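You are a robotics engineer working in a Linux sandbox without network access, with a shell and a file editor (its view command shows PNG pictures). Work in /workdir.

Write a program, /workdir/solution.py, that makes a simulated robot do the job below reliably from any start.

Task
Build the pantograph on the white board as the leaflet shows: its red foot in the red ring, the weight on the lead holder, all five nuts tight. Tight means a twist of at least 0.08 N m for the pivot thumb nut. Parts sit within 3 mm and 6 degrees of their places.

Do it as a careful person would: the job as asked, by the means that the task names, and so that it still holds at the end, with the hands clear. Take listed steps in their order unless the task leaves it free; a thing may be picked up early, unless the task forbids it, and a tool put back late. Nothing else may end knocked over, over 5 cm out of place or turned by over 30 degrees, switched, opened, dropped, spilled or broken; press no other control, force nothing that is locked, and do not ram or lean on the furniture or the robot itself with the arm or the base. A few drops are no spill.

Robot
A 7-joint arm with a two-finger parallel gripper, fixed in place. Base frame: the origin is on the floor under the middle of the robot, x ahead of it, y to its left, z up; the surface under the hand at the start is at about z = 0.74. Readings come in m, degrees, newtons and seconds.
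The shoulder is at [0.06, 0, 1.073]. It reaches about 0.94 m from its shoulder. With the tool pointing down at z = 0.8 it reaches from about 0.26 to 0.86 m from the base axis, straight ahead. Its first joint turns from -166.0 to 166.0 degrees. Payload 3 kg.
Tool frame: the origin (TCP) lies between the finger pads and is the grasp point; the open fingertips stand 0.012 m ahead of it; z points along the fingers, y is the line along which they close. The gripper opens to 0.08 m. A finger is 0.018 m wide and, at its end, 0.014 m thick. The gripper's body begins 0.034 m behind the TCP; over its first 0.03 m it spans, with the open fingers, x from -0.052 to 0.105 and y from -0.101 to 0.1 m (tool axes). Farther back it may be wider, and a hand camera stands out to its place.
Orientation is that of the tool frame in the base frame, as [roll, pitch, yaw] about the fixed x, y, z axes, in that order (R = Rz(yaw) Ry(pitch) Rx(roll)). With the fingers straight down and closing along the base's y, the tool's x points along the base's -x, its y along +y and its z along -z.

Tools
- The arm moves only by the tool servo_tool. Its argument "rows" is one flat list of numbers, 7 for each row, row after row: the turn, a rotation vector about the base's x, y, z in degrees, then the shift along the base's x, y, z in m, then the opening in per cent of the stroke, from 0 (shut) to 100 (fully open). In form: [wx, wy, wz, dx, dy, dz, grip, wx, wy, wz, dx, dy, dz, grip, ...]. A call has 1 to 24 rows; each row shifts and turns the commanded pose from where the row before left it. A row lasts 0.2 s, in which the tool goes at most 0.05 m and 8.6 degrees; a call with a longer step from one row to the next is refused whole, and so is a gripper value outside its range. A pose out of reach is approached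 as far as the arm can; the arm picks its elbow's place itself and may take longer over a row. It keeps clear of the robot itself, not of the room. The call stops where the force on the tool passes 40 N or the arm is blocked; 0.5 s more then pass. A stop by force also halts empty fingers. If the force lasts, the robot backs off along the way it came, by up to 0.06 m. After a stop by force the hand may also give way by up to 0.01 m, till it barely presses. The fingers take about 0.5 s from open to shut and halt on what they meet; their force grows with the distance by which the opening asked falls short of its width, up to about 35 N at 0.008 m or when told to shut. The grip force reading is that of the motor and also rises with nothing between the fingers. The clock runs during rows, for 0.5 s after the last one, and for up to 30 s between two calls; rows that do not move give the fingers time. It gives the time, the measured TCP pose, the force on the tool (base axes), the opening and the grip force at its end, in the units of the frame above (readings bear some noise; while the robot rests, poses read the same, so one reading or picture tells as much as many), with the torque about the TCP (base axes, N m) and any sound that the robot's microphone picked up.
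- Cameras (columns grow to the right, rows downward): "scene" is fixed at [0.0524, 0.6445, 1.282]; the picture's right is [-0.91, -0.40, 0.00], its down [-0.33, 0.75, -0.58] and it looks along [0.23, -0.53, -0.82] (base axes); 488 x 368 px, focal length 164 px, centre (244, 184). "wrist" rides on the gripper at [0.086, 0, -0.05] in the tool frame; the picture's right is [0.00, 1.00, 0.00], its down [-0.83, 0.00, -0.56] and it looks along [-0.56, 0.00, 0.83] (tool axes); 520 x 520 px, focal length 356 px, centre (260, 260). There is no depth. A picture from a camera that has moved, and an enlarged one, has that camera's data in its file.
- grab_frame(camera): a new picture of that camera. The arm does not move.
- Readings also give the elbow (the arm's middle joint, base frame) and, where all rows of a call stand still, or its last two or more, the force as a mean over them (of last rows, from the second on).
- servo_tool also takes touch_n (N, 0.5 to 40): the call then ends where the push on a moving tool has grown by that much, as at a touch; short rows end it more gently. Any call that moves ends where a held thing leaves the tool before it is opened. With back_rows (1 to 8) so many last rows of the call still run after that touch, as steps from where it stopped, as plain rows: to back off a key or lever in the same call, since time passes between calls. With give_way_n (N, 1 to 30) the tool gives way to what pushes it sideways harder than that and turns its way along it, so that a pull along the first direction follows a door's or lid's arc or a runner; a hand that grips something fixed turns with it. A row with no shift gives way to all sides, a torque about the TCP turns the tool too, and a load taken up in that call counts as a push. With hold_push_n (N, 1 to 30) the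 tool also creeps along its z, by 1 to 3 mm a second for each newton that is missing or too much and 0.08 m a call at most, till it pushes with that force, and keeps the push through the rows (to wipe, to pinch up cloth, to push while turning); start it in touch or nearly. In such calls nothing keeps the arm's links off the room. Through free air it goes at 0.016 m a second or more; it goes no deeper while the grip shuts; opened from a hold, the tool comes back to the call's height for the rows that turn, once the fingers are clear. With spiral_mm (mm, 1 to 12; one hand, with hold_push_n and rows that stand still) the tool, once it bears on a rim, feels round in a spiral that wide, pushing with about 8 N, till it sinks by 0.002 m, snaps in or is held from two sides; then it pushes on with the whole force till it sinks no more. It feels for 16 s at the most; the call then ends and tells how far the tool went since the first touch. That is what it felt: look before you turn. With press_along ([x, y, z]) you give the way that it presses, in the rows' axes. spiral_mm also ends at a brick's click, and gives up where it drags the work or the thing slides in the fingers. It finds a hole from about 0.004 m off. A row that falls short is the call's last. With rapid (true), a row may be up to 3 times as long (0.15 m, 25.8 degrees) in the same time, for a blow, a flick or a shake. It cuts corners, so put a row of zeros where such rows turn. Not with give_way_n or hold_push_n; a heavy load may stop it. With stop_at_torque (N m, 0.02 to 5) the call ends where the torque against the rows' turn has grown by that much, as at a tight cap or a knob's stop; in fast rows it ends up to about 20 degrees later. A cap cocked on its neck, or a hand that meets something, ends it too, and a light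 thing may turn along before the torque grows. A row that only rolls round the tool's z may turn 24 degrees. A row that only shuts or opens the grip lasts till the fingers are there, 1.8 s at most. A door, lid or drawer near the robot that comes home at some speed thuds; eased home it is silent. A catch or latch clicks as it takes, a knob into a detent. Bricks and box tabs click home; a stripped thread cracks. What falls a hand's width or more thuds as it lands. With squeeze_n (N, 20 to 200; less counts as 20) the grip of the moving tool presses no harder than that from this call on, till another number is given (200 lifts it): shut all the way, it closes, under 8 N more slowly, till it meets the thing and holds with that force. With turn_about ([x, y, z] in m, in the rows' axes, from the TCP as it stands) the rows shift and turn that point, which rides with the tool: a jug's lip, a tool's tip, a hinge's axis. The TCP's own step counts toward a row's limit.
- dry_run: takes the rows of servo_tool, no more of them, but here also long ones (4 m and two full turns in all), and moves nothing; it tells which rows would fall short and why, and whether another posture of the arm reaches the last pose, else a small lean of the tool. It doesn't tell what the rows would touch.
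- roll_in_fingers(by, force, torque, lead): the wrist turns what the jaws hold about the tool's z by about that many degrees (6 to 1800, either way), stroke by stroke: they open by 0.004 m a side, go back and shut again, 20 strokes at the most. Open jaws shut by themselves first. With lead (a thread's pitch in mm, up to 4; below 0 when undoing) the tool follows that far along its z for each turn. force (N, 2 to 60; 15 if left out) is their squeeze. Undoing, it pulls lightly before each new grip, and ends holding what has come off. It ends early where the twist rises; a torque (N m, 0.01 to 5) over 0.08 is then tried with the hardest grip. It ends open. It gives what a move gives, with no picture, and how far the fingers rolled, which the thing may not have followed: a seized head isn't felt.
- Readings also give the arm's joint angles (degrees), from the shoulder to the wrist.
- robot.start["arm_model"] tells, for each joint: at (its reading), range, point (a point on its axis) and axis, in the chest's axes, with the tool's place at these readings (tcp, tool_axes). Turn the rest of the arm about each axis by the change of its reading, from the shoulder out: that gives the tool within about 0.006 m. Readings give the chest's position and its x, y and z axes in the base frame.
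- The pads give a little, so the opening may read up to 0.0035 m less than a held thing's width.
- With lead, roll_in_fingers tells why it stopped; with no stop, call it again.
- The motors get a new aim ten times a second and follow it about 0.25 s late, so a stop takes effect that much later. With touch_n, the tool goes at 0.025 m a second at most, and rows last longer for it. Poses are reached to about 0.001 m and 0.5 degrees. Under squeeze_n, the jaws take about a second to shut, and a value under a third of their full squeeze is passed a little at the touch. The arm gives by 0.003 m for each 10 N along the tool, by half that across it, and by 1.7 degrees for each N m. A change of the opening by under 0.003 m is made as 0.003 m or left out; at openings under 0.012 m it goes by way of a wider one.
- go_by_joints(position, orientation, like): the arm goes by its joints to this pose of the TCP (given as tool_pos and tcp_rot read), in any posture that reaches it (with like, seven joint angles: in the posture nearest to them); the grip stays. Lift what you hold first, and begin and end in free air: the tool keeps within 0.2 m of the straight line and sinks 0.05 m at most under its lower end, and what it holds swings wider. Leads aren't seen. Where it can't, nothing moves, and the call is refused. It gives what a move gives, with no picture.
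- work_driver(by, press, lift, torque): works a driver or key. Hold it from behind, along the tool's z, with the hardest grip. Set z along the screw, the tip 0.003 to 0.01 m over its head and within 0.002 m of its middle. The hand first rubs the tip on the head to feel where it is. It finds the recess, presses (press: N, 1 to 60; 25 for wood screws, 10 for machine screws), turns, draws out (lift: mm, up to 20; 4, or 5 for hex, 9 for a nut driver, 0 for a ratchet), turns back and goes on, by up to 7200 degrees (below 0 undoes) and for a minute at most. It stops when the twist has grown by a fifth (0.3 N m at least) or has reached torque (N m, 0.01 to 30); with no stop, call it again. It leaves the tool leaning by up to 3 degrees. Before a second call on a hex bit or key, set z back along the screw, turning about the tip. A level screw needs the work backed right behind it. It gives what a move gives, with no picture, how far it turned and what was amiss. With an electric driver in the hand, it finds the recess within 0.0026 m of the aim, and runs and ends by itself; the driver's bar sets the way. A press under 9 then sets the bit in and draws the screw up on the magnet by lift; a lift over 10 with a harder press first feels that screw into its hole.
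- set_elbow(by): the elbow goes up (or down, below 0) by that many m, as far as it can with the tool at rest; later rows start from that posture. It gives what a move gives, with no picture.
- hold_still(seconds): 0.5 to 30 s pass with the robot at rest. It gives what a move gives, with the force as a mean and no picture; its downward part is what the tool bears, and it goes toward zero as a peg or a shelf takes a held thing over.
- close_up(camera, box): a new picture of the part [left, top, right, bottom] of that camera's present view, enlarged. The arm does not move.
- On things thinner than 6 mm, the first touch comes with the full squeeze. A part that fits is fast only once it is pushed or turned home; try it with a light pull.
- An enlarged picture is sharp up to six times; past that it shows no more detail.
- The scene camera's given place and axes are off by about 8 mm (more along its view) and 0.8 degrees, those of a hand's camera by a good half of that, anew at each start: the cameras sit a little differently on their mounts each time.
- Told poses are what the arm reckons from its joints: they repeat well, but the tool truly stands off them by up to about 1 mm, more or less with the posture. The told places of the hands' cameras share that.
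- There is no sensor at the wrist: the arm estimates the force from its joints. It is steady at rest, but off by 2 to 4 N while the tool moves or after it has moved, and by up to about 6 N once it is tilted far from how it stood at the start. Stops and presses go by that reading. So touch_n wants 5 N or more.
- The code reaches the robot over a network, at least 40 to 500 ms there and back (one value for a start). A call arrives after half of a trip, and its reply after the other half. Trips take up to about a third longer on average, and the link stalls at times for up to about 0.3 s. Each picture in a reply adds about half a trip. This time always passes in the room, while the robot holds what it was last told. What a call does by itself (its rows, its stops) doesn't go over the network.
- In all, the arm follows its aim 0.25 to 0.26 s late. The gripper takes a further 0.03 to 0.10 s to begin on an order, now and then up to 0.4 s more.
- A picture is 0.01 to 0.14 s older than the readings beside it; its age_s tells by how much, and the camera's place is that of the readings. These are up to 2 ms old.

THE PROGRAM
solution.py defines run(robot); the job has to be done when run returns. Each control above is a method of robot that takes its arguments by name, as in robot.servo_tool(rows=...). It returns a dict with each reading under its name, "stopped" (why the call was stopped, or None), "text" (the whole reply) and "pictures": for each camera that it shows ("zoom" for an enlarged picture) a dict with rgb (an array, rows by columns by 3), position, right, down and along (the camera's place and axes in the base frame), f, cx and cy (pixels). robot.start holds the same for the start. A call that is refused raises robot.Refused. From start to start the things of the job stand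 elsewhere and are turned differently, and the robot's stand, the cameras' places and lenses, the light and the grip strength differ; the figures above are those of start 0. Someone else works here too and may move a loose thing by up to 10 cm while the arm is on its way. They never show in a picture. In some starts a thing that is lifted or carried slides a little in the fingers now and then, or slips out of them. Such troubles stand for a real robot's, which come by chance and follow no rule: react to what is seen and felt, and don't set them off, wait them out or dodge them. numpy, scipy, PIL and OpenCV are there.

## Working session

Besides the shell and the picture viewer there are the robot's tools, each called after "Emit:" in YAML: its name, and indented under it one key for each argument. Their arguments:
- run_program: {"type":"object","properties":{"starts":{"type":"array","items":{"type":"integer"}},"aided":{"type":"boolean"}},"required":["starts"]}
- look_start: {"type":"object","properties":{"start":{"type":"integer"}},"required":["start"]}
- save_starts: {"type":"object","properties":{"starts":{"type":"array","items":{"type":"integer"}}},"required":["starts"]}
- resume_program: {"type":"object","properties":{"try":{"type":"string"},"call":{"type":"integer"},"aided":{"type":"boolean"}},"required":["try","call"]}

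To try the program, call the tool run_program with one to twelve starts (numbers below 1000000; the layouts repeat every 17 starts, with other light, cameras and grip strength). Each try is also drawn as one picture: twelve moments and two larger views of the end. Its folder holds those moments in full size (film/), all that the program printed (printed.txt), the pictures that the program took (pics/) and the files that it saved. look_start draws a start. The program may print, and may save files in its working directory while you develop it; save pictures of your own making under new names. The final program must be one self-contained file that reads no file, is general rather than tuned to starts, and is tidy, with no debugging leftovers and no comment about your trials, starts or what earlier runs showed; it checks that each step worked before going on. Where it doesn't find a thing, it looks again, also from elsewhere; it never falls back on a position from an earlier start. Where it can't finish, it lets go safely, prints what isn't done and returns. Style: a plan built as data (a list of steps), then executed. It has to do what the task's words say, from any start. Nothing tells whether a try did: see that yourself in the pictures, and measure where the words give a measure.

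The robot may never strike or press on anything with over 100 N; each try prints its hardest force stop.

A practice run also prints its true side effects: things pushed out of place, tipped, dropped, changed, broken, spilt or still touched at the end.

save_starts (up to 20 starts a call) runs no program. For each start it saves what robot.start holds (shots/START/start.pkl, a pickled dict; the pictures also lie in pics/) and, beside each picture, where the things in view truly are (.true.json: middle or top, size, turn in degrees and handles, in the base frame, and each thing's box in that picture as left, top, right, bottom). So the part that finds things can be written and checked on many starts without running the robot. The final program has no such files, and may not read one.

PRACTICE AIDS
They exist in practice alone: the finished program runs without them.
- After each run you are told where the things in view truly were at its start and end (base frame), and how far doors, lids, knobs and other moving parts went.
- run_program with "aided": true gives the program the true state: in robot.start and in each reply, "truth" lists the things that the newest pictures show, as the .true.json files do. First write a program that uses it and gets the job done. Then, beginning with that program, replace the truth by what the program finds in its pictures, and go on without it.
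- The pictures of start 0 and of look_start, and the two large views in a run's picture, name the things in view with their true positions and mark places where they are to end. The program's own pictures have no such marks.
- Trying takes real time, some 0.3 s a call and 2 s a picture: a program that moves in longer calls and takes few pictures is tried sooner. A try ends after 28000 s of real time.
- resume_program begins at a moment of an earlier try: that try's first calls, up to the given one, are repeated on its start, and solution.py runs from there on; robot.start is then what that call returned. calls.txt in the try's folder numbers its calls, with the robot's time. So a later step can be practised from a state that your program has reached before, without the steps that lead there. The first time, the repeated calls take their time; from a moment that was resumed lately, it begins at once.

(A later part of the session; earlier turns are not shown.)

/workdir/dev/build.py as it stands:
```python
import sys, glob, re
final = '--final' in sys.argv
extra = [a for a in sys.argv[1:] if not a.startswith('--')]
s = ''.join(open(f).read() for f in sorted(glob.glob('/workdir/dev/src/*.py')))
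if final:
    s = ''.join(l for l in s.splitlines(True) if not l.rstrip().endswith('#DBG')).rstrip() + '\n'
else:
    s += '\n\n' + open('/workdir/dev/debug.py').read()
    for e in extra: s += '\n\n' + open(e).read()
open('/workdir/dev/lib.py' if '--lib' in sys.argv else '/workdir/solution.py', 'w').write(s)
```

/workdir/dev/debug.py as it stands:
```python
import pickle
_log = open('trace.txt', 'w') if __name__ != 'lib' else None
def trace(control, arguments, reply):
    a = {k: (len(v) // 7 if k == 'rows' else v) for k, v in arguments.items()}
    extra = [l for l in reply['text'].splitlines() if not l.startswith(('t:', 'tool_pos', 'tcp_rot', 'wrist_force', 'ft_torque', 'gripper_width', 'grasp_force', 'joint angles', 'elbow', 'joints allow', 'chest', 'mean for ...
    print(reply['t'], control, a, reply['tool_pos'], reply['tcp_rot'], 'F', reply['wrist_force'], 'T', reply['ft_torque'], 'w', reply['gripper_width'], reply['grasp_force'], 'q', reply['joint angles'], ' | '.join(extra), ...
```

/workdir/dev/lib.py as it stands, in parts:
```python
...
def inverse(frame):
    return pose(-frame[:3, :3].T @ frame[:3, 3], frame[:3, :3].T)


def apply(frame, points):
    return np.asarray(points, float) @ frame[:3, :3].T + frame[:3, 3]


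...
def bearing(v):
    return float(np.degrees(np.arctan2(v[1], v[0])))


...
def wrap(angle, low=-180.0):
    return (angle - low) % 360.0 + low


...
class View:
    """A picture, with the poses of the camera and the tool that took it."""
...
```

Emit:
run_program:
  starts: [34,35,36,37,38,39,40,41,42]
  aided: true

```text
start 34: the program ran to its end; ended at 43 s after 29 calls; force stops 0; side effects: none; picture: runs/010_start34/film.png
truly, at the start (base frame, m): long pale bar middle [0.262, 0.573, 0.765], turned 45.0 degrees; short pale bar middle [0.124, 0.561, 0.765], turned -143.0 degrees; long dark bar middle [0.616, 0.22, 0.769], turned 45.0 degrees; short dark bar middle [0.619, 0.131, 0.764], turned 45.0 degrees; ring weight middle [0.729, 0.211, 0.755], turned 82.0 degrees; pivot thumb nut middle [0.655, 0.107, 0.755], turned 155.0 degrees; pivot thumb nut middle [0.705, 0.153, 0.755], turned 151.0 degrees; pivot thumb nut middle [0.772, 0.187, 0.755], turned -150.0 degrees; pivot thumb nut middle [0.722, 0.269, 0.755], turned 49.0 degrees; white drawing board middle [0.438, 0.396, 0.764], turned -45.0 degrees; pantograph kit board middle [0.438, 0.396, 0.76], turned -45.0 degrees; pantograph leaflet middle [0.628, 0.609, 0.873], turned -45.0 degrees
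truly, at the end (base frame, m): long pale bar middle [0.262, 0.573, 0.765], turned 45.0 degrees; short pale bar middle [0.124, 0.561, 0.765], turned -143.0 degrees; long dark bar middle [0.616, 0.22, 0.769], turned 45.0 degrees; short dark bar middle [0.619, 0.131, 0.764], turned 45.0 degrees; ring weight middle [0.729, 0.211, 0.755], turned 82.0 degrees; pivot thumb nut middle [0.655, 0.107, 0.755], turned 156.0 degrees; pivot thumb nut middle [0.608, 0.001, 0.755], turned -132.0 degrees; pivot thumb nut middle [0.705, 0.153, 0.755], turned 151.0 degrees; pivot thumb nut middle [0.772, 0.187, 0.755], turned -150.0 degrees; pivot thumb nut middle [0.722, 0.269, 0.755], turned 49.0 degrees; yellow t-shirt middle [0.917, 0.337, 0.762], its own corners (two of the hem, then the upper outer ends) [[0.898, 0.285, 0.743], [0.916, 0.344, 0.742], [0.984, 0.316, 0.741], [0.805, 0.387, 0.741]], the middle of its top edge [0.924, 0.394, 0.742], 22% lying open; white drawing board middle [0.438, 0.396, 0.764], turned -45.0 degrees; pantograph kit board middle [0.438, 0.396, 0.76], turned -45.0 degrees; pantograph leaflet middle [0.628, 0.609, 0.873], turned -45.0 degrees
outline None 0.92
calibrated [437.49 395.19 758.93] -45.05 [ 89.76   7.06 -51.26] [ 0.22 -0.45  0.13]
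touched 0.254 [437.49 395.19 758.58] -45.06 [ 89.95   7.11 -50.77] [ 0.16 -0.46  0.14]

start 35: the program ran to its end; ended at 65 s after 33 calls; force stops 0; side effects: none; picture: runs/010_start35/film.png
truly, at the start (base frame, m): long pale bar middle [0.726, 0.156, 0.765], turned 0.0 degrees; short pale bar middle [0.58, 0.235, 0.765], turned 0.0 degrees; long dark bar middle [0.641, -0.33, 0.769], turned 0.0 degrees; short dark bar middle [0.58, -0.395, 0.764], turned 0.0 degrees; ring weight middle [0.778, -0.453, 0.755], turned -176.0 degrees; pivot thumb nut middle [0.557, -0.446, 0.755], turned -117.0 degrees; pivot thumb nut middle [0.479, -0.456, 0.755], turned 158.0 degrees; pivot thumb nut middle [0.608, -0.463, 0.755], turned 26.0 degrees; pivot thumb nut middle [0.763, -0.397, 0.755], turned 66.0 degrees; pivot thumb nut middle [0.683, -0.395, 0.755], turned 20.0 degrees
truly, at the end (base frame, m): long pale bar middle [0.726, 0.156, 0.765], turned 0.0 degrees; short pale bar middle [0.58, 0.235, 0.765], turned 0.0 degrees; long dark bar middle [0.641, -0.33, 0.769], turned 0.0 degrees; short dark bar middle [0.58, -0.395, 0.764], turned 0.0 degrees; ring weight middle [0.778, -0.453, 0.755], turned -176.0 degrees; pivot thumb nut middle [0.557, -0.446, 0.755], turned -116.0 degrees; pivot thumb nut middle [0.479, -0.456, 0.755], turned 159.0 degrees; pivot thumb nut middle [0.608, -0.463, 0.755], turned 26.0 degrees; pivot thumb nut middle [0.763, -0.397, 0.755], turned 66.0 degrees; pivot thumb nut middle [0.683, -0.395, 0.755], turned 20.0 degrees; yellow t-shirt middle [0.937, -0.46, 0.762], its own corners (two of the hem, then the upper outer ends) [[0.887, -0.483, 0.743], [0.941, -0.454, 0.742], [0.969, -0.522, 0.741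], [0.893, -0.345, 0.741]], the middle of its top edge [0.982, -0.425, 0.742], 22% lying open; white drawing board middle [0.64, -0.08, 0.764], turned -90.0 degrees; pantograph kit board middle [0.64, -0.08, 0.76], turned -90.0 degrees; pantograph leaflet middle [0.948, -0.093, 0.873], turned -90.0 degrees
outline None 0.43
outline 0 0.24
outline 30 0.91
calibrated [639.61 -80.37 758.56] -90.02 [ 86.88   2.17 -40.71] [-0.2  -0.38 -0.13]
touched 0.303 [639.61 -80.38 758.89] -90.01 [ 86.72   2.18 -41.14] [-0.14 -0.38 -0.14]

start 36: the program ran to its end; ended at 62 s after 37 calls; force stops 0; side effects: none; picture: runs/010_start36/film.png
truly, at the start (base frame, m): long pale bar middle [0.262, 0.573, 0.765], turned 45.0 degrees; short pale bar middle [0.216, 0.585, 0.765], turned 43.0 degrees; nylon washer middle [0.092, 0.594, 0.759], turned -45.0 degrees; nylon washer middle [0.134, 0.636, 0.759], turned -45.0 degrees; nylon washer middle [0.177, 0.679, 0.759], turned -45.0 degrees; nylon washer middle [0.219, 0.721, 0.759], turned -45.0 degrees; long dark bar middle [0.616, 0.22, 0.769], turned 45.0 degrees; short dark bar middle [0.619, 0.131, 0.764], turned 45.0 degrees; lead holder middle [0.293, 0.697, 0.789], turned -45.0 degrees; ring weight middle [0.696, 0.146, 0.755], turned -160.0 degrees; pivot thumb nut middle [0.651, 0.096, 0.755], turned -81.0 degrees; pivot thumb nut middle [0.53, 0.035, 0.746], turned -38.0 degrees; pivot thumb nut middle [0.583, 0.029, 0.755], turned 43.0 degrees; pivot thumb nut middle [0.783, 0.185, 0.755], turned 137.0 degrees; pivot thumb nut middle [0.804, 0.241, 0.755], turned 106.0 degrees; white drawing board middle [0.438, 0.396, 0.764], turned -45.0 degrees
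truly, at the end (base frame, m): long pale bar middle [0.262, 0.573, 0.765], turned 45.0 degrees; short pale bar middle [0.216, 0.585, 0.765], turned 43.0 degrees; nylon washer middle [0.092, 0.594, 0.759], turned -45.0 degrees; nylon washer middle [0.134, 0.636, 0.759], turned -45.0 degrees; nylon washer middle [0.177, 0.679, 0.759], turned -45.0 degrees; nylon washer middle [0.219, 0.721, 0.759], turned -45.0 degrees; long dark bar middle [0.616, 0.22, 0.769], turned 45.0 degrees; short dark bar middle [0.619, 0.131, 0.764], turned 45.0 degrees; lead holder middle [0.293, 0.697, 0.789], turned -45.0 degrees; ring weight middle [0.696, 0.146, 0.755], turned -160.0 degrees; pivot thumb nut middle [0.651, 0.096, 0.755], turned -81.0 degrees; pivot thumb nut middle [0.53, 0.035, 0.746], turned -38.0 degrees; pivot thumb nut middle [0.583, 0.029, 0.755], turned 43.0 degrees; pivot thumb nut middle [0.783, 0.185, 0.755], turned 137.0 degrees; pivot thumb nut middle [0.804, 0.241, 0.755], turned 106.0 degrees; white drawing board middle [0.438, 0.396, 0.764], turned -45.0 degrees
outline None 0.91
calibrated [437.89 395.7  758.51] -45.1 [ 82.9    3.33 -45.62] [-0.58  0.23 -0.07]
touched 0.331 [437.88 395.7  758.94] -45.08 [ 82.71   3.29 -46.22] [-0.5   0.24 -0.08]

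start 37: the program ran to its end; ended at 80 s after 41 calls; force stops 0; side effects: none; picture: runs/010_start37/film.png
truly, at the start (base frame, m): long pale bar middle [0.291, 0.501, 0.765], turned -138.0 degrees; short pale bar middle [0.172, 0.513, 0.765], turned 39.0 degrees; nylon washer middle [0.127, 0.559, 0.759], turned -45.0 degrees; nylon washer middle [0.17, 0.601, 0.759], turned -45.0 degrees; nylon washer middle [0.212, 0.644, 0.759], turned -45.0 degrees; long dark bar middle [0.626, 0.166, 0.769], turned -141.0 degrees; short dark bar middle [0.654, 0.096, 0.764], turned 45.0 degrees; lead holder middle [0.329, 0.661, 0.789], turned -45.0 degrees; ring weight middle [0.767, 0.209, 0.755], turned -45.0 degrees; pivot thumb nut middle [0.744, 0.118, 0.755], turned 19.0 degrees; pivot thumb nut middle [0.74, 0.282, 0.755], turned 174.0 degrees; pivot thumb nut middle [0.618, -0.026, 0.751], turned 19.0 degrees; pivot thumb nut middle [0.728, 0.17, 0.755], turned -30.0 degrees
truly, at the end (base frame, m): long pale bar middle [0.291, 0.501, 0.765], turned -138.0 degrees; short pale bar middle [0.172, 0.513, 0.765], turned 39.0 degrees; nylon washer middle [0.127, 0.559, 0.759], turned -45.0 degrees; nylon washer middle [0.17, 0.601, 0.759], turned -45.0 degrees; nylon washer middle [0.212, 0.644, 0.759], turned -45.0 degrees; long dark bar middle [0.626, 0.166, 0.769], turned -141.0 degrees; short dark bar middle [0.654, 0.096, 0.764], turned 45.0 degrees; lead holder middle [0.329, 0.661, 0.789], turned -45.0 degrees; pivot thumb nut middle [0.618, -0.027, 0.75], turned 15.0 degrees; white drawing board middle [0.474, 0.361, 0.764], turned -45.0 degrees; pantograph kit board middle [0.474, 0.361, 0.76], turned -45.0 degrees
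outline None 0.22
outline 0 0.23
outline 30 0.92
calibrated [472.82 359.88 758.38] -44.96 [ 88.85   0.25 -46.93] [0.19 0.4  0.07]
touched 0.257 [472.82 359.88 758.45] -44.96 [ 88.81   0.25 -47.03] [0.2  0.4  0.07]

start 38: the program ran to its end; ended at 70 s after 37 calls; force stops 0; side effects: none; picture: runs/010_start38/film.png
truly, at the start (base frame, m): long pale bar middle [0.191, 0.502, 0.765], turned 45.0 degrees; short pale bar middle [0.081, 0.476, 0.765], turned -154.0 degrees; nylon washer middle [0.021, 0.523, 0.759], turned -45.0 degrees; nylon washer middle [0.064, 0.566, 0.759], turned -45.0 degrees; nylon washer middle [0.106, 0.608, 0.759], turned -45.0 degrees; nylon washer middle [0.148, 0.651, 0.759], turned -45.0 degrees; long dark bar middle [0.545, 0.149, 0.769], turned 45.0 degrees; short dark bar middle [0.548, 0.06, 0.764], turned 45.0 degrees; lead holder middle [0.223, 0.626, 0.789], turned -45.0 degrees; ring weight middle [0.606, 0.043, 0.755], turned 103.0 degrees; pivot thumb nut middle [0.555, -0.032, 0.755], turned -45.0 degrees; pivot thumb nut middle [0.726, 0.172, 0.755], turned 14.0 degrees; pivot thumb nut middle [0.658, 0.1, 0.755], turned -56.0 degrees; pivot thumb nut middle [0.485, -0.042, 0.748], turned 147.0 degrees; pivot thumb nut middle [0.635, 0.137, 0.755], turned 139.0 degrees; white drawing board middle [0.368, 0.325, 0.764], turned -45.0 degrees
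truly, at the end (base frame, m): long pale bar middle [0.191, 0.502, 0.765], turned 45.0 degrees; short pale bar middle [0.081, 0.476, 0.765], turned -154.0 degrees; nylon washer middle [0.021, 0.523, 0.759], turned -45.0 degrees; nylon washer middle [0.064, 0.566, 0.759], turned -45.0 degrees; nylon washer middle [0.106, 0.608, 0.759], turned -45.0 degrees; nylon washer middle [0.148, 0.651, 0.759], turned -45.0 degrees; long dark bar middle [0.545, 0.149, 0.769], turned 45.0 degrees; short dark bar middle [0.548, 0.06, 0.764], turned 45.0 degrees; lead holder middle [0.223, 0.626, 0.789], turned -45.0 degrees; ring weight middle [0.606, 0.043, 0.755], turned 103.0 degrees; pivot thumb nut middle [0.555, -0.032, 0.755], turned -45.0 degrees; pivot thumb nut middle [0.726, 0.172, 0.755], turned 14.0 degrees; pivot thumb nut middle [0.658, 0.1, 0.755], turned -56.0 degrees; pivot thumb nut middle [0.485, -0.042, 0.748], turned 147.0 degrees; pivot thumb nut middle [0.635, 0.137, 0.755], turned 139.0 degrees; white drawing board middle [0.368, 0.325, 0.764], turned -45.0 degrees
outline None 0.83
calibrated [368.45 325.49 759.96] -45.15 [ 85.92   0.88 -52.73] [0.56 0.15 0.26]
touched 0.208 [368.48 325.51 759.19] -45.17 [ 86.41   0.7  -51.65] [0.4  0.19 0.3 ]

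start 39: the program ran to its end; ended at 78 s after 41 calls; force stops 0; side effects: none; picture: runs/010_start39/film.png
truly, at the start (base frame, m): long pale bar middle [0.226, 0.608, 0.765], turned 45.0 degrees; short pale bar middle [0.138, 0.612, 0.765], turned 45.0 degrees; long dark bar middle [0.581, 0.255, 0.769], turned 45.0 degrees; short dark bar middle [0.583, 0.166, 0.764], turned 45.0 degrees; ring weight middle [0.769, 0.255, 0.755], turned -159.0 degrees; pivot thumb nut middle [0.532, 0.05, 0.746], turned -136.0 degrees; pivot thumb nut middle [0.633, 0.139, 0.755], turned -178.0 degrees; pivot thumb nut middle [0.696, 0.171, 0.755], turned -71.0 degrees; pivot thumb nut middle [0.713, 0.218, 0.755], turned -128.0 degrees; pivot thumb nut middle [0.731, 0.321, 0.755], turned 95.0 degrees
truly, at the end (base frame, m): long pale bar middle [0.226, 0.608, 0.765], turned 45.0 degrees; short pale bar middle [0.138, 0.612, 0.765], turned 45.0 degrees; long dark bar middle [0.581, 0.255, 0.769], turned 45.0 degrees; short dark bar middle [0.583, 0.166, 0.764], turned 45.0 degrees; ring weight middle [0.769, 0.255, 0.755], turned -159.0 degrees; pivot thumb nut middle [0.532, 0.05, 0.746], turned -136.0 degrees; pivot thumb nut middle [0.633, 0.139, 0.755], turned -178.0 degrees; white drawing board middle [0.403, 0.431, 0.764], turned -45.0 degrees; pantograph kit board middle [0.403, 0.431, 0.76], turned -45.0 degrees
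outline None 0.26
outline 0 0.26
outline 30 0.94
calibrated [403.14 431.29 758.86] -45.06 [ 86.48   4.55 -53.59] [ 0.11 -0.24 -0.37]
touched 0.225 [403.13 431.28 759.23] -45.04 [ 86.28   4.52 -54.09] [ 0.18 -0.23 -0.38]

start 40: the program ran to its end; ended at 67 s after 37 calls; force stops 0; side effects: none; picture: runs/010_start40/film.png
truly, at the start (base frame, m): long pale bar middle [0.332, 0.502, 0.765], turned 45.0 degrees; short pale bar middle [0.221, 0.666, 0.76], turned 67.0 degrees; long dark bar middle [0.704, 0.163, 0.769], turned -128.0 degrees; short dark bar middle [0.689, 0.06, 0.764], turned 45.0 degrees; ring weight middle [0.837, 0.208, 0.755], turned 80.0 degrees; pivot thumb nut middle [0.775, 0.117, 0.755], turned 81.0 degrees; pivot thumb nut middle [0.688, -0.023, 0.755], turned -107.0 degrees; pivot thumb nut middle [0.756, 0.064, 0.755], turned -33.0 degrees; pivot thumb nut middle [0.886, 0.168, 0.755], turned 59.0 degrees; pivot thumb nut middle [0.571, -0.008, 0.746], turned -28.0 degrees; white drawing board middle [0.509, 0.325, 0.764], turned -45.0 degrees; pantograph kit board middle [0.509, 0.325, 0.76], turned -45.0 degrees
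truly, at the end (base frame, m): long pale bar middle [0.332, 0.502, 0.765], turned 45.0 degrees; short pale bar middle [0.221, 0.666, 0.76], turned 67.0 degrees; long dark bar middle [0.704, 0.163, 0.769], turned -128.0 degrees; short dark bar middle [0.689, 0.06, 0.764], turned 45.0 degrees; ring weight middle [0.837, 0.208, 0.755], turned 80.0 degrees; pivot thumb nut middle [0.688, -0.023, 0.755], turned -108.0 degrees; pivot thumb nut middle [0.571, -0.008, 0.746], turned -28.0 degrees; white drawing board middle [0.509, 0.325, 0.764], turned -45.0 degrees; pantograph kit board middle [0.509, 0.325, 0.76], turned -45.0 degrees
outline None 0.92
calibrated [508.62 324.9  759.43] -45.07 [ 82.01  -0.29 -47.62] [-0.12 -0.11 -0.36]
touched 0.253 [508.62 324.9  759.31] -45.08 [ 82.06  -0.28 -47.47] [-0.14 -0.12 -0.35]

start 41: the program ran to its end; ended at 58 s after 37 calls; force stops 0; side effects: none; picture: runs/010_start41/film.png
truly, at the start (base frame, m): long pale bar middle [0.329, 0.656, 0.765], turned 43.0 degrees; short pale bar middle [0.208, 0.612, 0.765], turned 45.0 degrees; long dark bar middle [0.651, 0.255, 0.769], turned 45.0 degrees; short dark bar middle [0.654, 0.166, 0.764], turned 45.0 degrees; ring weight middle [0.803, 0.265, 0.755], turned -128.0 degrees; pivot thumb nut middle [0.668, 0.121, 0.755], turned -137.0 degrees; pivot thumb nut middle [0.587, 0.075, 0.75], turned -167.0 degrees; pivot thumb nut middle [0.713, 0.261, 0.755], turned -61.0 degrees; pivot thumb nut middle [0.757, 0.209, 0.755], turned 79.0 degrees; pivot thumb nut middle [0.803, 0.328, 0.755], turned 65.0 degrees; white drawing board middle [0.474, 0.431, 0.764], turned -45.0 degrees; pantograph kit board middle [0.474, 0.431, 0.76], turned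 -45.0 degrees
truly, at the end (base frame, m): long pale bar middle [0.329, 0.656, 0.765], turned 43.0 degrees; short pale bar middle [0.208, 0.612, 0.765], turned 45.0 degrees; long dark bar middle [0.651, 0.255, 0.769], turned 45.0 degrees; short dark bar middle [0.654, 0.166, 0.764], turned 45.0 degrees; ring weight middle [0.803, 0.265, 0.755], turned -128.0 degrees; pivot thumb nut middle [0.668, 0.121, 0.755], turned -137.0 degrees; pivot thumb nut middle [0.587, 0.075, 0.75], turned -167.0 degrees; pivot thumb nut middle [0.713, 0.261, 0.755], turned -61.0 degrees; pivot thumb nut middle [0.757, 0.209, 0.755], turned 79.0 degrees; pivot thumb nut middle [0.803, 0.328, 0.755], turned 65.0 degrees; white drawing board middle [0.474, 0.431, 0.764], turned -45.0 degrees; pantograph kit board middle [0.474, 0.431, 0.76], turned -45.0 degrees
outline None 0.9
calibrated [473.16 430.64 758.57] -45.06 [ 83.83   0.99 -43.74] [-0.09 -0.32 -0.07]
touched 0.21 [473.16 430.64 758.79] -45.05 [ 83.73   0.95 -44.03] [-0.05 -0.32 -0.08]

start 42: the program ran to its end; ended at 63 s after 39 calls; force stops 0; side effects: none; picture: runs/010_start42/film.png
truly, at the start (base frame, m): long pale bar middle [0.282, 0.52, 0.765], turned -130.0 degrees; short pale bar middle [0.244, 0.576, 0.765], turned 45.0 degrees; nylon washer middle [0.163, 0.594, 0.759], turned -45.0 degrees; nylon washer middle [0.205, 0.636, 0.759], turned -45.0 degrees; nylon washer middle [0.247, 0.679, 0.759], turned -45.0 degrees; nylon washer middle [0.29, 0.721, 0.759], turned -45.0 degrees; long dark bar middle [0.687, 0.22, 0.769], turned 45.0 degrees; short dark bar middle [0.689, 0.131, 0.764], turned 45.0 degrees; lead holder middle [0.364, 0.697, 0.789], turned -45.0 degrees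; ring weight middle [0.774, 0.238, 0.755], turned -27.0 degrees; pivot thumb nut middle [0.678, 0.022, 0.755], turned -41.0 degrees; pivot thumb nut middle [0.739, 0.081, 0.755], turned -45.0 degrees; pivot thumb nut middle [0.577, 0.085, 0.751], turned -42.0 degrees; pivot thumb nut middle [0.829, 0.214, 0.755], turned -133.0 degrees; pivot thumb nut middle [0.799, 0.127, 0.755], turned -174.0 degrees; white drawing board middle [0.509, 0.396, 0.764], turned -45.0 degrees
truly, at the end (base frame, m): long pale bar middle [0.282, 0.52, 0.765], turned -130.0 degrees; short pale bar middle [0.244, 0.576, 0.765], turned 45.0 degrees; nylon washer middle [0.163, 0.594, 0.759], turned -45.0 degrees; nylon washer middle [0.205, 0.636, 0.759], turned -45.0 degrees; nylon washer middle [0.247, 0.679, 0.759], turned -45.0 degrees; nylon washer middle [0.29, 0.721, 0.759], turned -45.0 degrees; long dark bar middle [0.687, 0.22, 0.769], turned 45.0 degrees; short dark bar middle [0.689, 0.131, 0.764], turned 45.0 degrees; lead holder middle [0.364, 0.697, 0.789], turned -45.0 degrees; pivot thumb nut middle [0.678, 0.022, 0.755], turned -41.0 degrees; pivot thumb nut middle [0.577, 0.085, 0.751], turned -42.0 degrees; white drawing board middle [0.509, 0.396, 0.764], turned -45.0 degrees; pantograph kit board middle [0.509, 0.396, 0.76], turned -45.0 degrees
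outline None 0.43
outline 0 0.9
calibrated [509.08 396.33 759.02] -45.02 [ 8.77e+01 -7.00e-02 -5.84e+01] [-0.12 -0.06  0.03]
touched 0.201 [509.08 396.33 758.9 ] -45.02 [ 8.777e+01 -7.000e-02 -5.824e+01] [-0.14 -0.06  0.03]
```

Emit:
run_program:
  starts: [43,44,45,46,47,48,49,50]
  aided: true

```text
start 43: the program ran to its end; ended at 49 s after 29 calls; force stops 0; side effects: none; picture: runs/011_start43/film.png
truly, at the start (base frame, m): long pale bar middle [0.227, 0.46, 0.765], turned -130.0 degrees; short pale bar middle [0.173, 0.506, 0.765], turned 45.0 degrees; nylon washer middle [0.134, 0.566, 0.759], turned -45.0 degrees; nylon washer middle [0.177, 0.608, 0.759], turned -45.0 degrees; long dark bar middle [0.616, 0.149, 0.769], turned 45.0 degrees; short dark bar middle [0.619, 0.06, 0.764], turned 45.0 degrees; lead holder middle [0.293, 0.626, 0.789], turned -45.0 degrees; ring weight middle [0.699, 0.13, 0.755], turned -174.0 degrees; pivot thumb nut middle [0.819, 0.151, 0.755], turned 78.0 degrees; pivot thumb nut middle [0.629, 0.006, 0.755], turned 23.0 degrees; pivot thumb nut middle [0.689, 0.054, 0.755], turned -28.0 degrees; pivot thumb nut middle [0.782, 0.207, 0.755], turned -33.0 degrees; pivot thumb nut middle [0.741, 0.081, 0.755], turned -24.0 degrees; white drawing board middle [0.438, 0.325, 0.764], turned -45.0 degrees; pantograph kit board middle [0.438, 0.325, 0.76], turned -45.0 degrees
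truly, at the end (base frame, m): long pale bar middle [0.227, 0.46, 0.765], turned -130.0 degrees; short pale bar middle [0.173, 0.506, 0.765], turned 45.0 degrees; long dark bar middle [0.616, 0.149, 0.769], turned 45.0 degrees; short dark bar middle [0.619, 0.06, 0.764], turned 45.0 degrees; ring weight middle [0.699, 0.13, 0.755], turned -174.0 degrees; pivot thumb nut middle [0.819, 0.151, 0.755], turned 78.0 degrees; pivot thumb nut middle [0.629, 0.006, 0.755], turned 23.0 degrees; pivot thumb nut middle [0.689, 0.054, 0.755], turned -28.0 degrees; pivot thumb nut middle [0.782, 0.207, 0.755], turned -33.0 degrees; pivot thumb nut middle [0.741, 0.081, 0.755], turned -24.0 degrees; yellow t-shirt middle [0.917, 0.266, 0.762], its own corners (two of the hem, then the upper outer ends) [[0.898, 0.215, 0.743], [0.916, 0.273, 0.742], [0.984, 0.246, 0.741], [0.805, 0.317, 0.741]], the middle of its top edge [0.924, 0.323, 0.742], 22% lying open; white drawing board middle [0.438, 0.325, 0.764], turned -45.0 degrees; pantograph kit board middle [0.438, 0.325, 0.76], turned -45.0 degrees
outline None 0.8
calibrated [438.22 323.93 758.74] -45.07 [ 88.79  -3.47 -57.81] [-0.39 -0.3   0.18]
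touched 0.347 [438.22 323.93 759.22] -45.05 [ 88.51  -3.53 -58.5 ] [-0.3  -0.29  0.17]

start 44: the program ran to its end; ended at 74 s after 41 calls; force stops 0; side effects: none; picture: runs/011_start44/film.png
truly, at the start (base frame, m): long pale bar middle [0.368, 0.467, 0.765], turned 45.0 degrees; short pale bar middle [0.248, 0.436, 0.765], turned -118.0 degrees; long dark bar middle [0.722, 0.114, 0.769], turned 45.0 degrees; short dark bar middle [0.725, 0.025, 0.764], turned 45.0 degrees; ring weight middle [0.836, 0.161, 0.755], turned 131.0 degrees; pivot thumb nut middle [0.731, -0.049, 0.755], turned -110.0 degrees; pivot thumb nut middle [0.685, -0.098, 0.751], turned -50.0 degrees; pivot thumb nut middle [0.768, -0.018, 0.755], turned 136.0 degrees; pivot thumb nut middle [0.844, 0.106, 0.755], turned 15.0 degrees; pivot thumb nut middle [0.915, 0.132, 0.755], turned 81.0 degrees
truly, at the end (base frame, m): long pale bar middle [0.368, 0.467, 0.765], turned 45.0 degrees; short pale bar middle [0.248, 0.436, 0.765], turned -118.0 degrees; long dark bar middle [0.722, 0.114, 0.769], turned 45.0 degrees; short dark bar middle [0.725, 0.025, 0.764], turned 45.0 degrees; pivot thumb nut middle [0.731, -0.049, 0.755], turned -110.0 degrees; pivot thumb nut middle [0.685, -0.098, 0.751], turned -50.0 degrees; pivot thumb nut middle [0.768, -0.018, 0.755], turned 136.0 degrees; white drawing board middle [0.544, 0.29, 0.764], turned -45.0 degrees; pantograph kit board middle [0.544, 0.29, 0.76], turned -45.0 degrees
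outline None 0.29
outline 0 0.3
outline 30 0.91
calibrated [544.4  289.06 758.91] -45.16 [ 91.19   0.65 -58.2 ] [-0.72 -0.23  0.48]
touched 0.279 [544.39 289.05 759.41] -45.15 [ 90.95   0.71 -58.87] [-0.64 -0.24  0.46]

start 45: the program ran to its end; ended at 57 s after 29 calls; force stops 0; side effects: none; picture: runs/011_start45/film.png
truly, at the start (base frame, m): long pale bar middle [0.302, 0.472, 0.765], turned 59.0 degrees; short pale bar middle [0.244, 0.506, 0.765], turned 45.0 degrees; long dark bar middle [0.687, 0.149, 0.769], turned 45.0 degrees; short dark bar middle [0.689, 0.06, 0.764], turned 45.0 degrees; ring weight middle [0.774, 0.139, 0.755], turned 43.0 degrees; pivot thumb nut middle [0.629, -0.025, 0.755], turned -126.0 degrees; pivot thumb nut middle [0.573, 0.031, 0.755], turned 170.0 degrees; pivot thumb nut middle [0.832, 0.086, 0.755], turned 138.0 degrees; pivot thumb nut middle [0.794, 0.19, 0.755], turned 97.0 degrees; pivot thumb nut middle [0.895, 0.151, 0.755], turned 123.0 degrees; white drawing board middle [0.509, 0.325, 0.764], turned -45.0 degrees; pantograph kit board middle [0.509, 0.325, 0.76], turned -45.0 degrees
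truly, at the end (base frame, m): long pale bar middle [0.302, 0.472, 0.765], turned 59.0 degrees; short pale bar middle [0.244, 0.506, 0.765], turned 45.0 degrees; long dark bar middle [0.687, 0.149, 0.769], turned 45.0 degrees; short dark bar middle [0.689, 0.06, 0.764], turned 45.0 degrees; ring weight middle [0.774, 0.139, 0.755], turned 43.0 degrees; pivot thumb nut middle [0.832, 0.086, 0.755], turned 138.0 degrees; pivot thumb nut middle [0.794, 0.19, 0.755], turned 97.0 degrees; pivot thumb nut middle [0.895, 0.151, 0.755], turned 123.0 degrees; yellow t-shirt middle [0.988, 0.266, 0.762], its own corners (two of the hem, then the upper outer ends) [[0.969, 0.215, 0.743], [0.986, 0.273, 0.742], [1.054, 0.246, 0.741], [0.875, 0.317, 0.741]], the middle of its top edge [0.995, 0.323, 0.742], 22% lying open; white drawing board middle [0.509, 0.325, 0.764], turned -45.0 degrees; pantograph kit board middle [0.509, 0.325, 0.76], turned -45.0 degrees; pantograph leaflet middle [0.766, 0.55, 0.873], turned -39.0 degrees
outline None 0.92
calibrated [508.76 326.31 758.82] -44.83 [ 82.46   1.5  -51.1 ] [ 0.17 -0.48 -0.03]
touched 0.306 [508.75 326.3  759.13] -44.82 [ 82.26   1.47 -51.52] [ 0.24 -0.47 -0.03]

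start 46: the program ran to its end; ended at 86 s after 46 calls; force stops 0; side effects: none; picture: runs/011_start46/film.png
truly, at the start (base frame, m): long pale bar middle [0.226, 0.608, 0.765], turned 45.0 degrees; short pale bar middle [0.094, 0.563, 0.76], turned 24.0 degrees; nylon washer middle [0.056, 0.629, 0.759], turned -45.0 degrees; nylon washer middle [0.099, 0.672, 0.759], turned -45.0 degrees; nylon washer middle [0.141, 0.714, 0.759], turned -45.0 degrees; long dark bar middle [0.58, 0.255, 0.769], turned 45.0 degrees; short dark bar middle [0.583, 0.166, 0.764], turned 45.0 degrees; ring weight middle [0.747, 0.316, 0.755], turned 126.0 degrees; pivot thumb nut middle [0.763, 0.231, 0.755], turned 59.0 degrees; pivot thumb nut middle [0.476, 0.11, 0.751], turned -46.0 degrees; pivot thumb nut middle [0.637, 0.257, 0.755], turned 146.0 degrees; pivot thumb nut middle [0.536, 0.048, 0.751], turned 141.0 degrees; pivot thumb nut middle [0.699, 0.219, 0.755], turned 125.0 degrees; white drawing board middle [0.403, 0.431, 0.764], turned -45.0 degrees; pantograph kit board middle [0.403, 0.431, 0.76], turned -45.0 degrees
truly, at the end (base frame, m): long pale bar middle [0.226, 0.608, 0.765], turned 45.0 degrees; short pale bar middle [0.094, 0.563, 0.76], turned 24.0 degrees; nylon washer middle [0.056, 0.629, 0.759], turned -45.0 degrees; nylon washer middle [0.099, 0.672, 0.759], turned -45.0 degrees; nylon washer middle [0.141, 0.714, 0.759], turned -45.0 degrees; long dark bar middle [0.58, 0.255, 0.769], turned 45.0 degrees; short dark bar middle [0.583, 0.166, 0.764], turned 45.0 degrees; ring weight middle [0.747, 0.316, 0.755], turned 126.0 degrees; pivot thumb nut middle [0.476, 0.11, 0.751], turned -46.0 degrees; pivot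 thumb nut middle [0.536, 0.048, 0.751], turned 141.0 degrees; white drawing board middle [0.403, 0.431, 0.764], turned -45.0 degrees; pantograph kit board middle [0.403, 0.431, 0.76], turned -45.0 degrees
outline None 0.93
calibrated [402.52 430.87 759.99] -45.0 [ 87.08  -2.99 -50.44] [-0.45 -0.27  0.48]
touched 0.234 [402.53 430.89 759.37] -45.03 [ 87.41  -2.86 -49.58] [-0.56 -0.3   0.5 ]

start 47: the program ran to its end; ended at 45 s after 29 calls; force stops 0; side effects: none; picture: runs/011_start47/film.png
truly, at the start (base frame, m): long pale bar middle [0.262, 0.573, 0.765], turned 45.0 degrees; short pale bar middle [0.173, 0.576, 0.765], turned 45.0 degrees; long dark bar middle [0.616, 0.22, 0.769], turned 45.0 degrees; short dark bar middle [0.619, 0.131, 0.764], turned 45.0 degrees; ring weight middle [0.759, 0.256, 0.755], turned 0.0 degrees; pivot thumb nut middle [0.614, 0.018, 0.755], turned 82.0 degrees; pivot thumb nut middle [0.738, 0.188, 0.755], turned 50.0 degrees; pivot thumb nut middle [0.698, 0.153, 0.755], turned -75.0 degrees; pivot thumb nut middle [0.687, 0.22, 0.755], turned 180.0 degrees; pivot thumb nut middle [0.788, 0.194, 0.755], turned 51.0 degrees; white drawing board middle [0.438, 0.396, 0.764], turned -45.0 degrees; pantograph kit board middle [0.438, 0.396, 0.76], turned -45.0 degrees
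truly, at the end (base frame, m): long pale bar middle [0.262, 0.573, 0.765], turned 45.0 degrees; short pale bar middle [0.173, 0.576, 0.765], turned 45.0 degrees; long dark bar middle [0.616, 0.22, 0.769], turned 45.0 degrees; short dark bar middle [0.619, 0.131, 0.764], turned 45.0 degrees; ring weight middle [0.759, 0.256, 0.755], turned 0.0 degrees; pivot thumb nut middle [0.614, 0.018, 0.755], turned 82.0 degrees; pivot thumb nut middle [0.738, 0.188, 0.755], turned 50.0 degrees; pivot thumb nut middle [0.698, 0.153, 0.755], turned -75.0 degrees; pivot thumb nut middle [0.687, 0.22, 0.755], turned 180.0 degrees; pivot thumb nut middle [0.788, 0.194, 0.755], turned 51.0 degrees; yellow t-shirt middle [0.917, 0.337, 0.762], its own corners (two of the hem, then the upper outer ends) [[0.898, 0.285, 0.743], [0.916, 0.344, 0.742], [0.984, 0.316, 0.741], [0.805, 0.387, 0.741]], the middle of its top edge [0.924, 0.394, 0.742], 22% lying open; white drawing board middle [0.438, 0.396, 0.764], turned -45.0 degrees; pantograph kit board middle [0.438, 0.396, 0.76], turned -45.0 degrees
outline None 0.74
calibrated [437.23 396.08 757.73] -45.08 [ 89.63   1.78 -48.05] [-0.22  0.41  0.1 ]
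touched 0.365 [437.22 396.08 758.88] -45.04 [ 89.14   1.67 -49.63] [-0.04  0.43  0.09]

start 48: the program ran to its end; ended at 48 s after 31 calls; force stops 0; side effects: none; picture: runs/011_start48/film.png
truly, at the start (base frame, m): long pale bar middle [0.368, 0.467, 0.765], turned 45.0 degrees; short pale bar middle [0.325, 0.528, 0.765], turned 59.0 degrees; long dark bar middle [0.722, 0.114, 0.769], turned 45.0 degrees; short dark bar middle [0.725, 0.025, 0.764], turned 45.0 degrees; ring weight middle [0.868, 0.125, 0.755], turned 130.0 degrees; pivot thumb nut middle [0.699, -0.059, 0.755], turned 50.0 degrees; pivot thumb nut middle [0.849, 0.049, 0.755], turned 8.0 degrees; pivot thumb nut middle [0.788, 0.117, 0.755], turned -64.0 degrees; pivot thumb nut middle [0.795, 0.037, 0.755], turned 179.0 degrees; pivot thumb nut middle [0.757, -0.021, 0.755], turned 142.0 degrees; white drawing board middle [0.544, 0.29, 0.764], turned -45.0 degrees; pantograph kit board middle [0.544, 0.29, 0.76], turned -45.0 degrees
truly, at the end (base frame, m): long pale bar middle [0.368, 0.467, 0.765], turned 45.0 degrees; short pale bar middle [0.325, 0.528, 0.765], turned 60.0 degrees; long dark bar middle [0.722, 0.114, 0.769], turned 45.0 degrees; short dark bar middle [0.725, 0.025, 0.764], turned 45.0 degrees; ring weight middle [0.868, 0.125, 0.755], turned 130.0 degrees; pivot thumb nut middle [0.699, -0.059, 0.755], turned 50.0 degrees; pivot thumb nut middle [0.849, 0.049, 0.755], turned 9.0 degrees; pivot thumb nut middle [0.788, 0.117, 0.755], turned -64.0 degrees; pivot thumb nut middle [0.795, 0.037, 0.755], turned 180.0 degrees; pivot thumb nut middle [0.757, -0.021, 0.755], turned 142.0 degrees; yellow t-shirt middle [1.023, 0.231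, 0.762], its own corners (two of the hem, then the upper outer ends) [[1.004, 0.179, 0.743], [1.022, 0.238, 0.742], [1.09, 0.21, 0.741], [0.911, 0.281, 0.741]], the middle of its top edge [1.03, 0.288, 0.742], 22% lying open; white drawing board middle [0.544, 0.29, 0.764], turned -45.0 degrees; pantograph kit board middle [0.544, 0.29, 0.76], turned -45.0 degrees
outline None 0.44
outline 0 0.8
calibrated [544.04 290.21 758.7 ] -45.04 [ 90.66   1.97 -57.32] [ 0.28 -0.09 -0.16]
touched 0.241 [544.04 290.2  759.03] -45.03 [ 90.5    1.99 -57.76] [ 0.34 -0.09 -0.17]

start 49: the program ran to its end; ended at 64 s after 41 calls; force stops 0; side effects: none; picture: runs/011_start49/film.png
truly, at the start (base frame, m): long pale bar middle [0.351, 0.519, 0.765], turned 46.0 degrees; short pale bar middle [0.084, 0.52, 0.756], turned 51.0 degrees; long dark bar middle [0.651, 0.114, 0.769], turned 45.0 degrees; short dark bar middle [0.654, 0.025, 0.764], turned 45.0 degrees; ring weight middle [0.728, 0.101, 0.755], turned -93.0 degrees; pivot thumb nut middle [0.583, -0.068, 0.748], turned -49.0 degrees; pivot thumb nut middle [0.703, -0.014, 0.755], turned -83.0 degrees; pivot thumb nut middle [0.749, 0.05, 0.755], turned -150.0 degrees; pivot thumb nut middle [0.815, 0.164, 0.755], turned 147.0 degrees; pivot thumb nut middle [0.831, 0.103, 0.755], turned -45.0 degrees; white drawing board middle [0.474, 0.29, 0.764], turned -45.0 degrees; pantograph kit board middle [0.474, 0.29, 0.76], turned -45.0 degrees
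truly, at the end (base frame, m): long pale bar middle [0.351, 0.519, 0.765], turned 46.0 degrees; short pale bar middle [0.084, 0.52, 0.756], turned 51.0 degrees; long dark bar middle [0.651, 0.114, 0.769], turned 45.0 degrees; short dark bar middle [0.654, 0.025, 0.764], turned 45.0 degrees; pivot thumb nut middle [0.583, -0.068, 0.748], turned -49.0 degrees; pivot thumb nut middle [0.703, -0.014, 0.755], turned -83.0 degrees; pivot thumb nut middle [0.749, 0.05, 0.755], turned -150.0 degrees; pivot thumb nut middle [0.815, 0.164, 0.755], turned 147.0 degrees; pivot thumb nut middle [0.831, 0.103, 0.755], turned -45.0 degrees; white drawing board middle [0.474, 0.29, 0.764], turned -45.0 degrees; pantograph kit board middle [0.474, 0.29, 0.76], turned -45.0 degrees
outline None 0.3
outline 0 0.42
outline 30 0.86
calibrated [472.96 289.73 758.77] -44.97 [ 88.47  -1.64 -62.75] [ 0.23  0.37 -0.51]
touched 0.274 [472.96 289.72 759.09] -44.96 [ 88.28  -1.65 -63.2 ] [ 0.29  0.38 -0.52]

start 50: the program ran to its end; ended at 71 s after 41 calls; force stops 0; side effects: none; picture: runs/011_start50/film.png
truly, at the start (base frame, m): long pale bar middle [0.297, 0.467, 0.765], turned 45.0 degrees; short pale bar middle [0.066, 0.477, 0.76], turned -30.0 degrees; nylon washer middle [0.127, 0.488, 0.759], turned -45.0 degrees; nylon washer middle [0.17, 0.53, 0.759], turned -45.0 degrees; nylon washer middle [0.212, 0.573, 0.759], turned -45.0 degrees; nylon washer middle [0.254, 0.615, 0.759], turned -45.0 degrees; long dark bar middle [0.651, 0.114, 0.769], turned 45.0 degrees; short dark bar middle [0.654, 0.025, 0.764], turned 45.0 degrees; lead holder middle [0.329, 0.591, 0.789], turned -45.0 degrees; ring weight middle [0.819, 0.168, 0.755], turned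 -61.0 degrees; pivot thumb nut middle [0.532, -0.016, 0.751], turned 130.0 degrees; pivot thumb nut middle [0.704, -0.025, 0.755], turned -45.0 degrees; pivot thumb nut middle [0.728, 0.042, 0.755], turned -17.0 degrees; pivot thumb nut middle [0.733, 0.111, 0.755], turned -63.0 degrees; pivot thumb nut middle [0.861, 0.115, 0.755], turned 124.0 degrees
truly, at the end (base frame, m): long pale bar middle [0.297, 0.467, 0.765], turned 45.0 degrees; short pale bar middle [0.066, 0.477, 0.76], turned -30.0 degrees; nylon washer middle [0.127, 0.488, 0.759], turned -45.0 degrees; nylon washer middle [0.17, 0.53, 0.759], turned -45.0 degrees; nylon washer middle [0.212, 0.573, 0.759], turned -45.0 degrees; nylon washer middle [0.254, 0.615, 0.759], turned -45.0 degrees; long dark bar middle [0.651, 0.114, 0.769], turned 45.0 degrees; short dark bar middle [0.654, 0.025, 0.764], turned 45.0 degrees; lead holder middle [0.329, 0.591, 0.789], turned -45.0 degrees; pivot thumb nut middle [0.532, -0.016, 0.751], turned 130.0 degrees; white drawing board middle [0.474, 0.29, 0.764], turned -45.0 degrees; pantograph kit board middle [0.474, 0.29, 0.76], turned -45.0 degrees
outline None 0.29
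outline 0 0.27
outline 30 0.92
calibrated [473.48 289.55 758.82] -44.99 [ 91.05  -0.38 -54.95] [-0.26  0.34  0.43]
touched 0.219 [473.48 289.55 758.65] -45.0 [ 91.13  -0.38 -54.7 ] [-0.29  0.34  0.43]
```

```bash
cd /workdir; mkdir -p data; for d in runs/010_* runs/011_*; do n=${d##*start}; cp $d/data.pkl data/s$n.pkl; done; cat > dev/off.py <<'E'
import sys; sys.path.insert(0,'/workdir/dev')
from lib import *
def mkview(d):
    v=View(dict(rgb=d['rgb'],f=d['f'],cx=d['c'][0]+.5,cy=d['c'][1]+.5,position=[0,0,0],right=[1,0,0],down=[0,1,0],along=[0,0,1]),d['camera'],d['tool']); v.opening=d['opening']; return v
def load(n):
    D=pickle.load(open(f'/workdir/data/s{n}.pkl','rb'))
    D['survey']=[mkview(d) for d in D['views'] if d['tag']=='survey']
    D['nut']=[mkview(d) for d in D['views'] if d['tag']=='nut']
    for t in D['truth']:
        t['p']=apply(inverse(D['kit']),1000*np.array(t['centre'])); t['a']=wrap(t['yaw']-bearing(D['kit'][:3,0]))
    return D
def save(ims,cols,name='/workdir/tmp/a.png',scale=1):
    h=max(i.shape[0] for i in ims);w=max(i.shape[1] for i in ims);rows=(len(ims)+cols-1)//cols
    M=np.zeros((rows*h,cols*w,3),np.uint8)
    for k,i in enumerate(ims):
        if i.ndim==2: i=np.dstack([i]*3)
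        M[k//cols*h:k//cols*h+i.shape[0],k%cols*w:k%cols*w+i.shape[1]]=np.clip(i,0,255)
    if scale!=1: M=cv2.resize(M,None,fx=scale,fy=scale,interpolation=cv2.INTER_AREA)
    cv2.imwrite(name,M[...,::-1])
E
python3 dev/build.py --lib; cat > tmp/t.py <<'E'
import sys; sys.path.insert(0,'dev')
from off import *
ims=[]
for n in (34,40,46,49):
    D=load(n); ims+=[v.rgb for v in D['survey']]
save(ims,4,scale=.75)
ims=[]
for n in range(34,51):
    D=load(n); vs=D['nut']
    print(n,len(vs),[(t['p'].round(0),t['tilt']) for t in D['truth'] if t['name']=='pivot thumb nut' and (t['tilt'] or t['foot_top_z'][0]<.745)], [(t['p'].round(0),t['a']//1) for t in D['truth'] if 'leaf' in t['name'] or 'shirt' in t['name']])
    ims+=[v.rgb[::-1,::-1] for v in vs]
save(ims,8,'tmp/b.png',.37)
E
python3 tmp/t.py
```

```text
Traceback (most recent call last):
  File "/workdir/tmp/t.py", line 5, in <module>
    D=load(n); ims+=[v.rgb for v in D['survey']]
  File "/workdir/dev/off.py", line 10, in load
    t['p']=apply(inverse(D['kit']),1000*np.array(t['centre'])); t['a']=wrap(t['yaw']-bearing(D['kit'][:3,0]))
                                                                            ~^^^^^^^
KeyError: 'yaw'
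```

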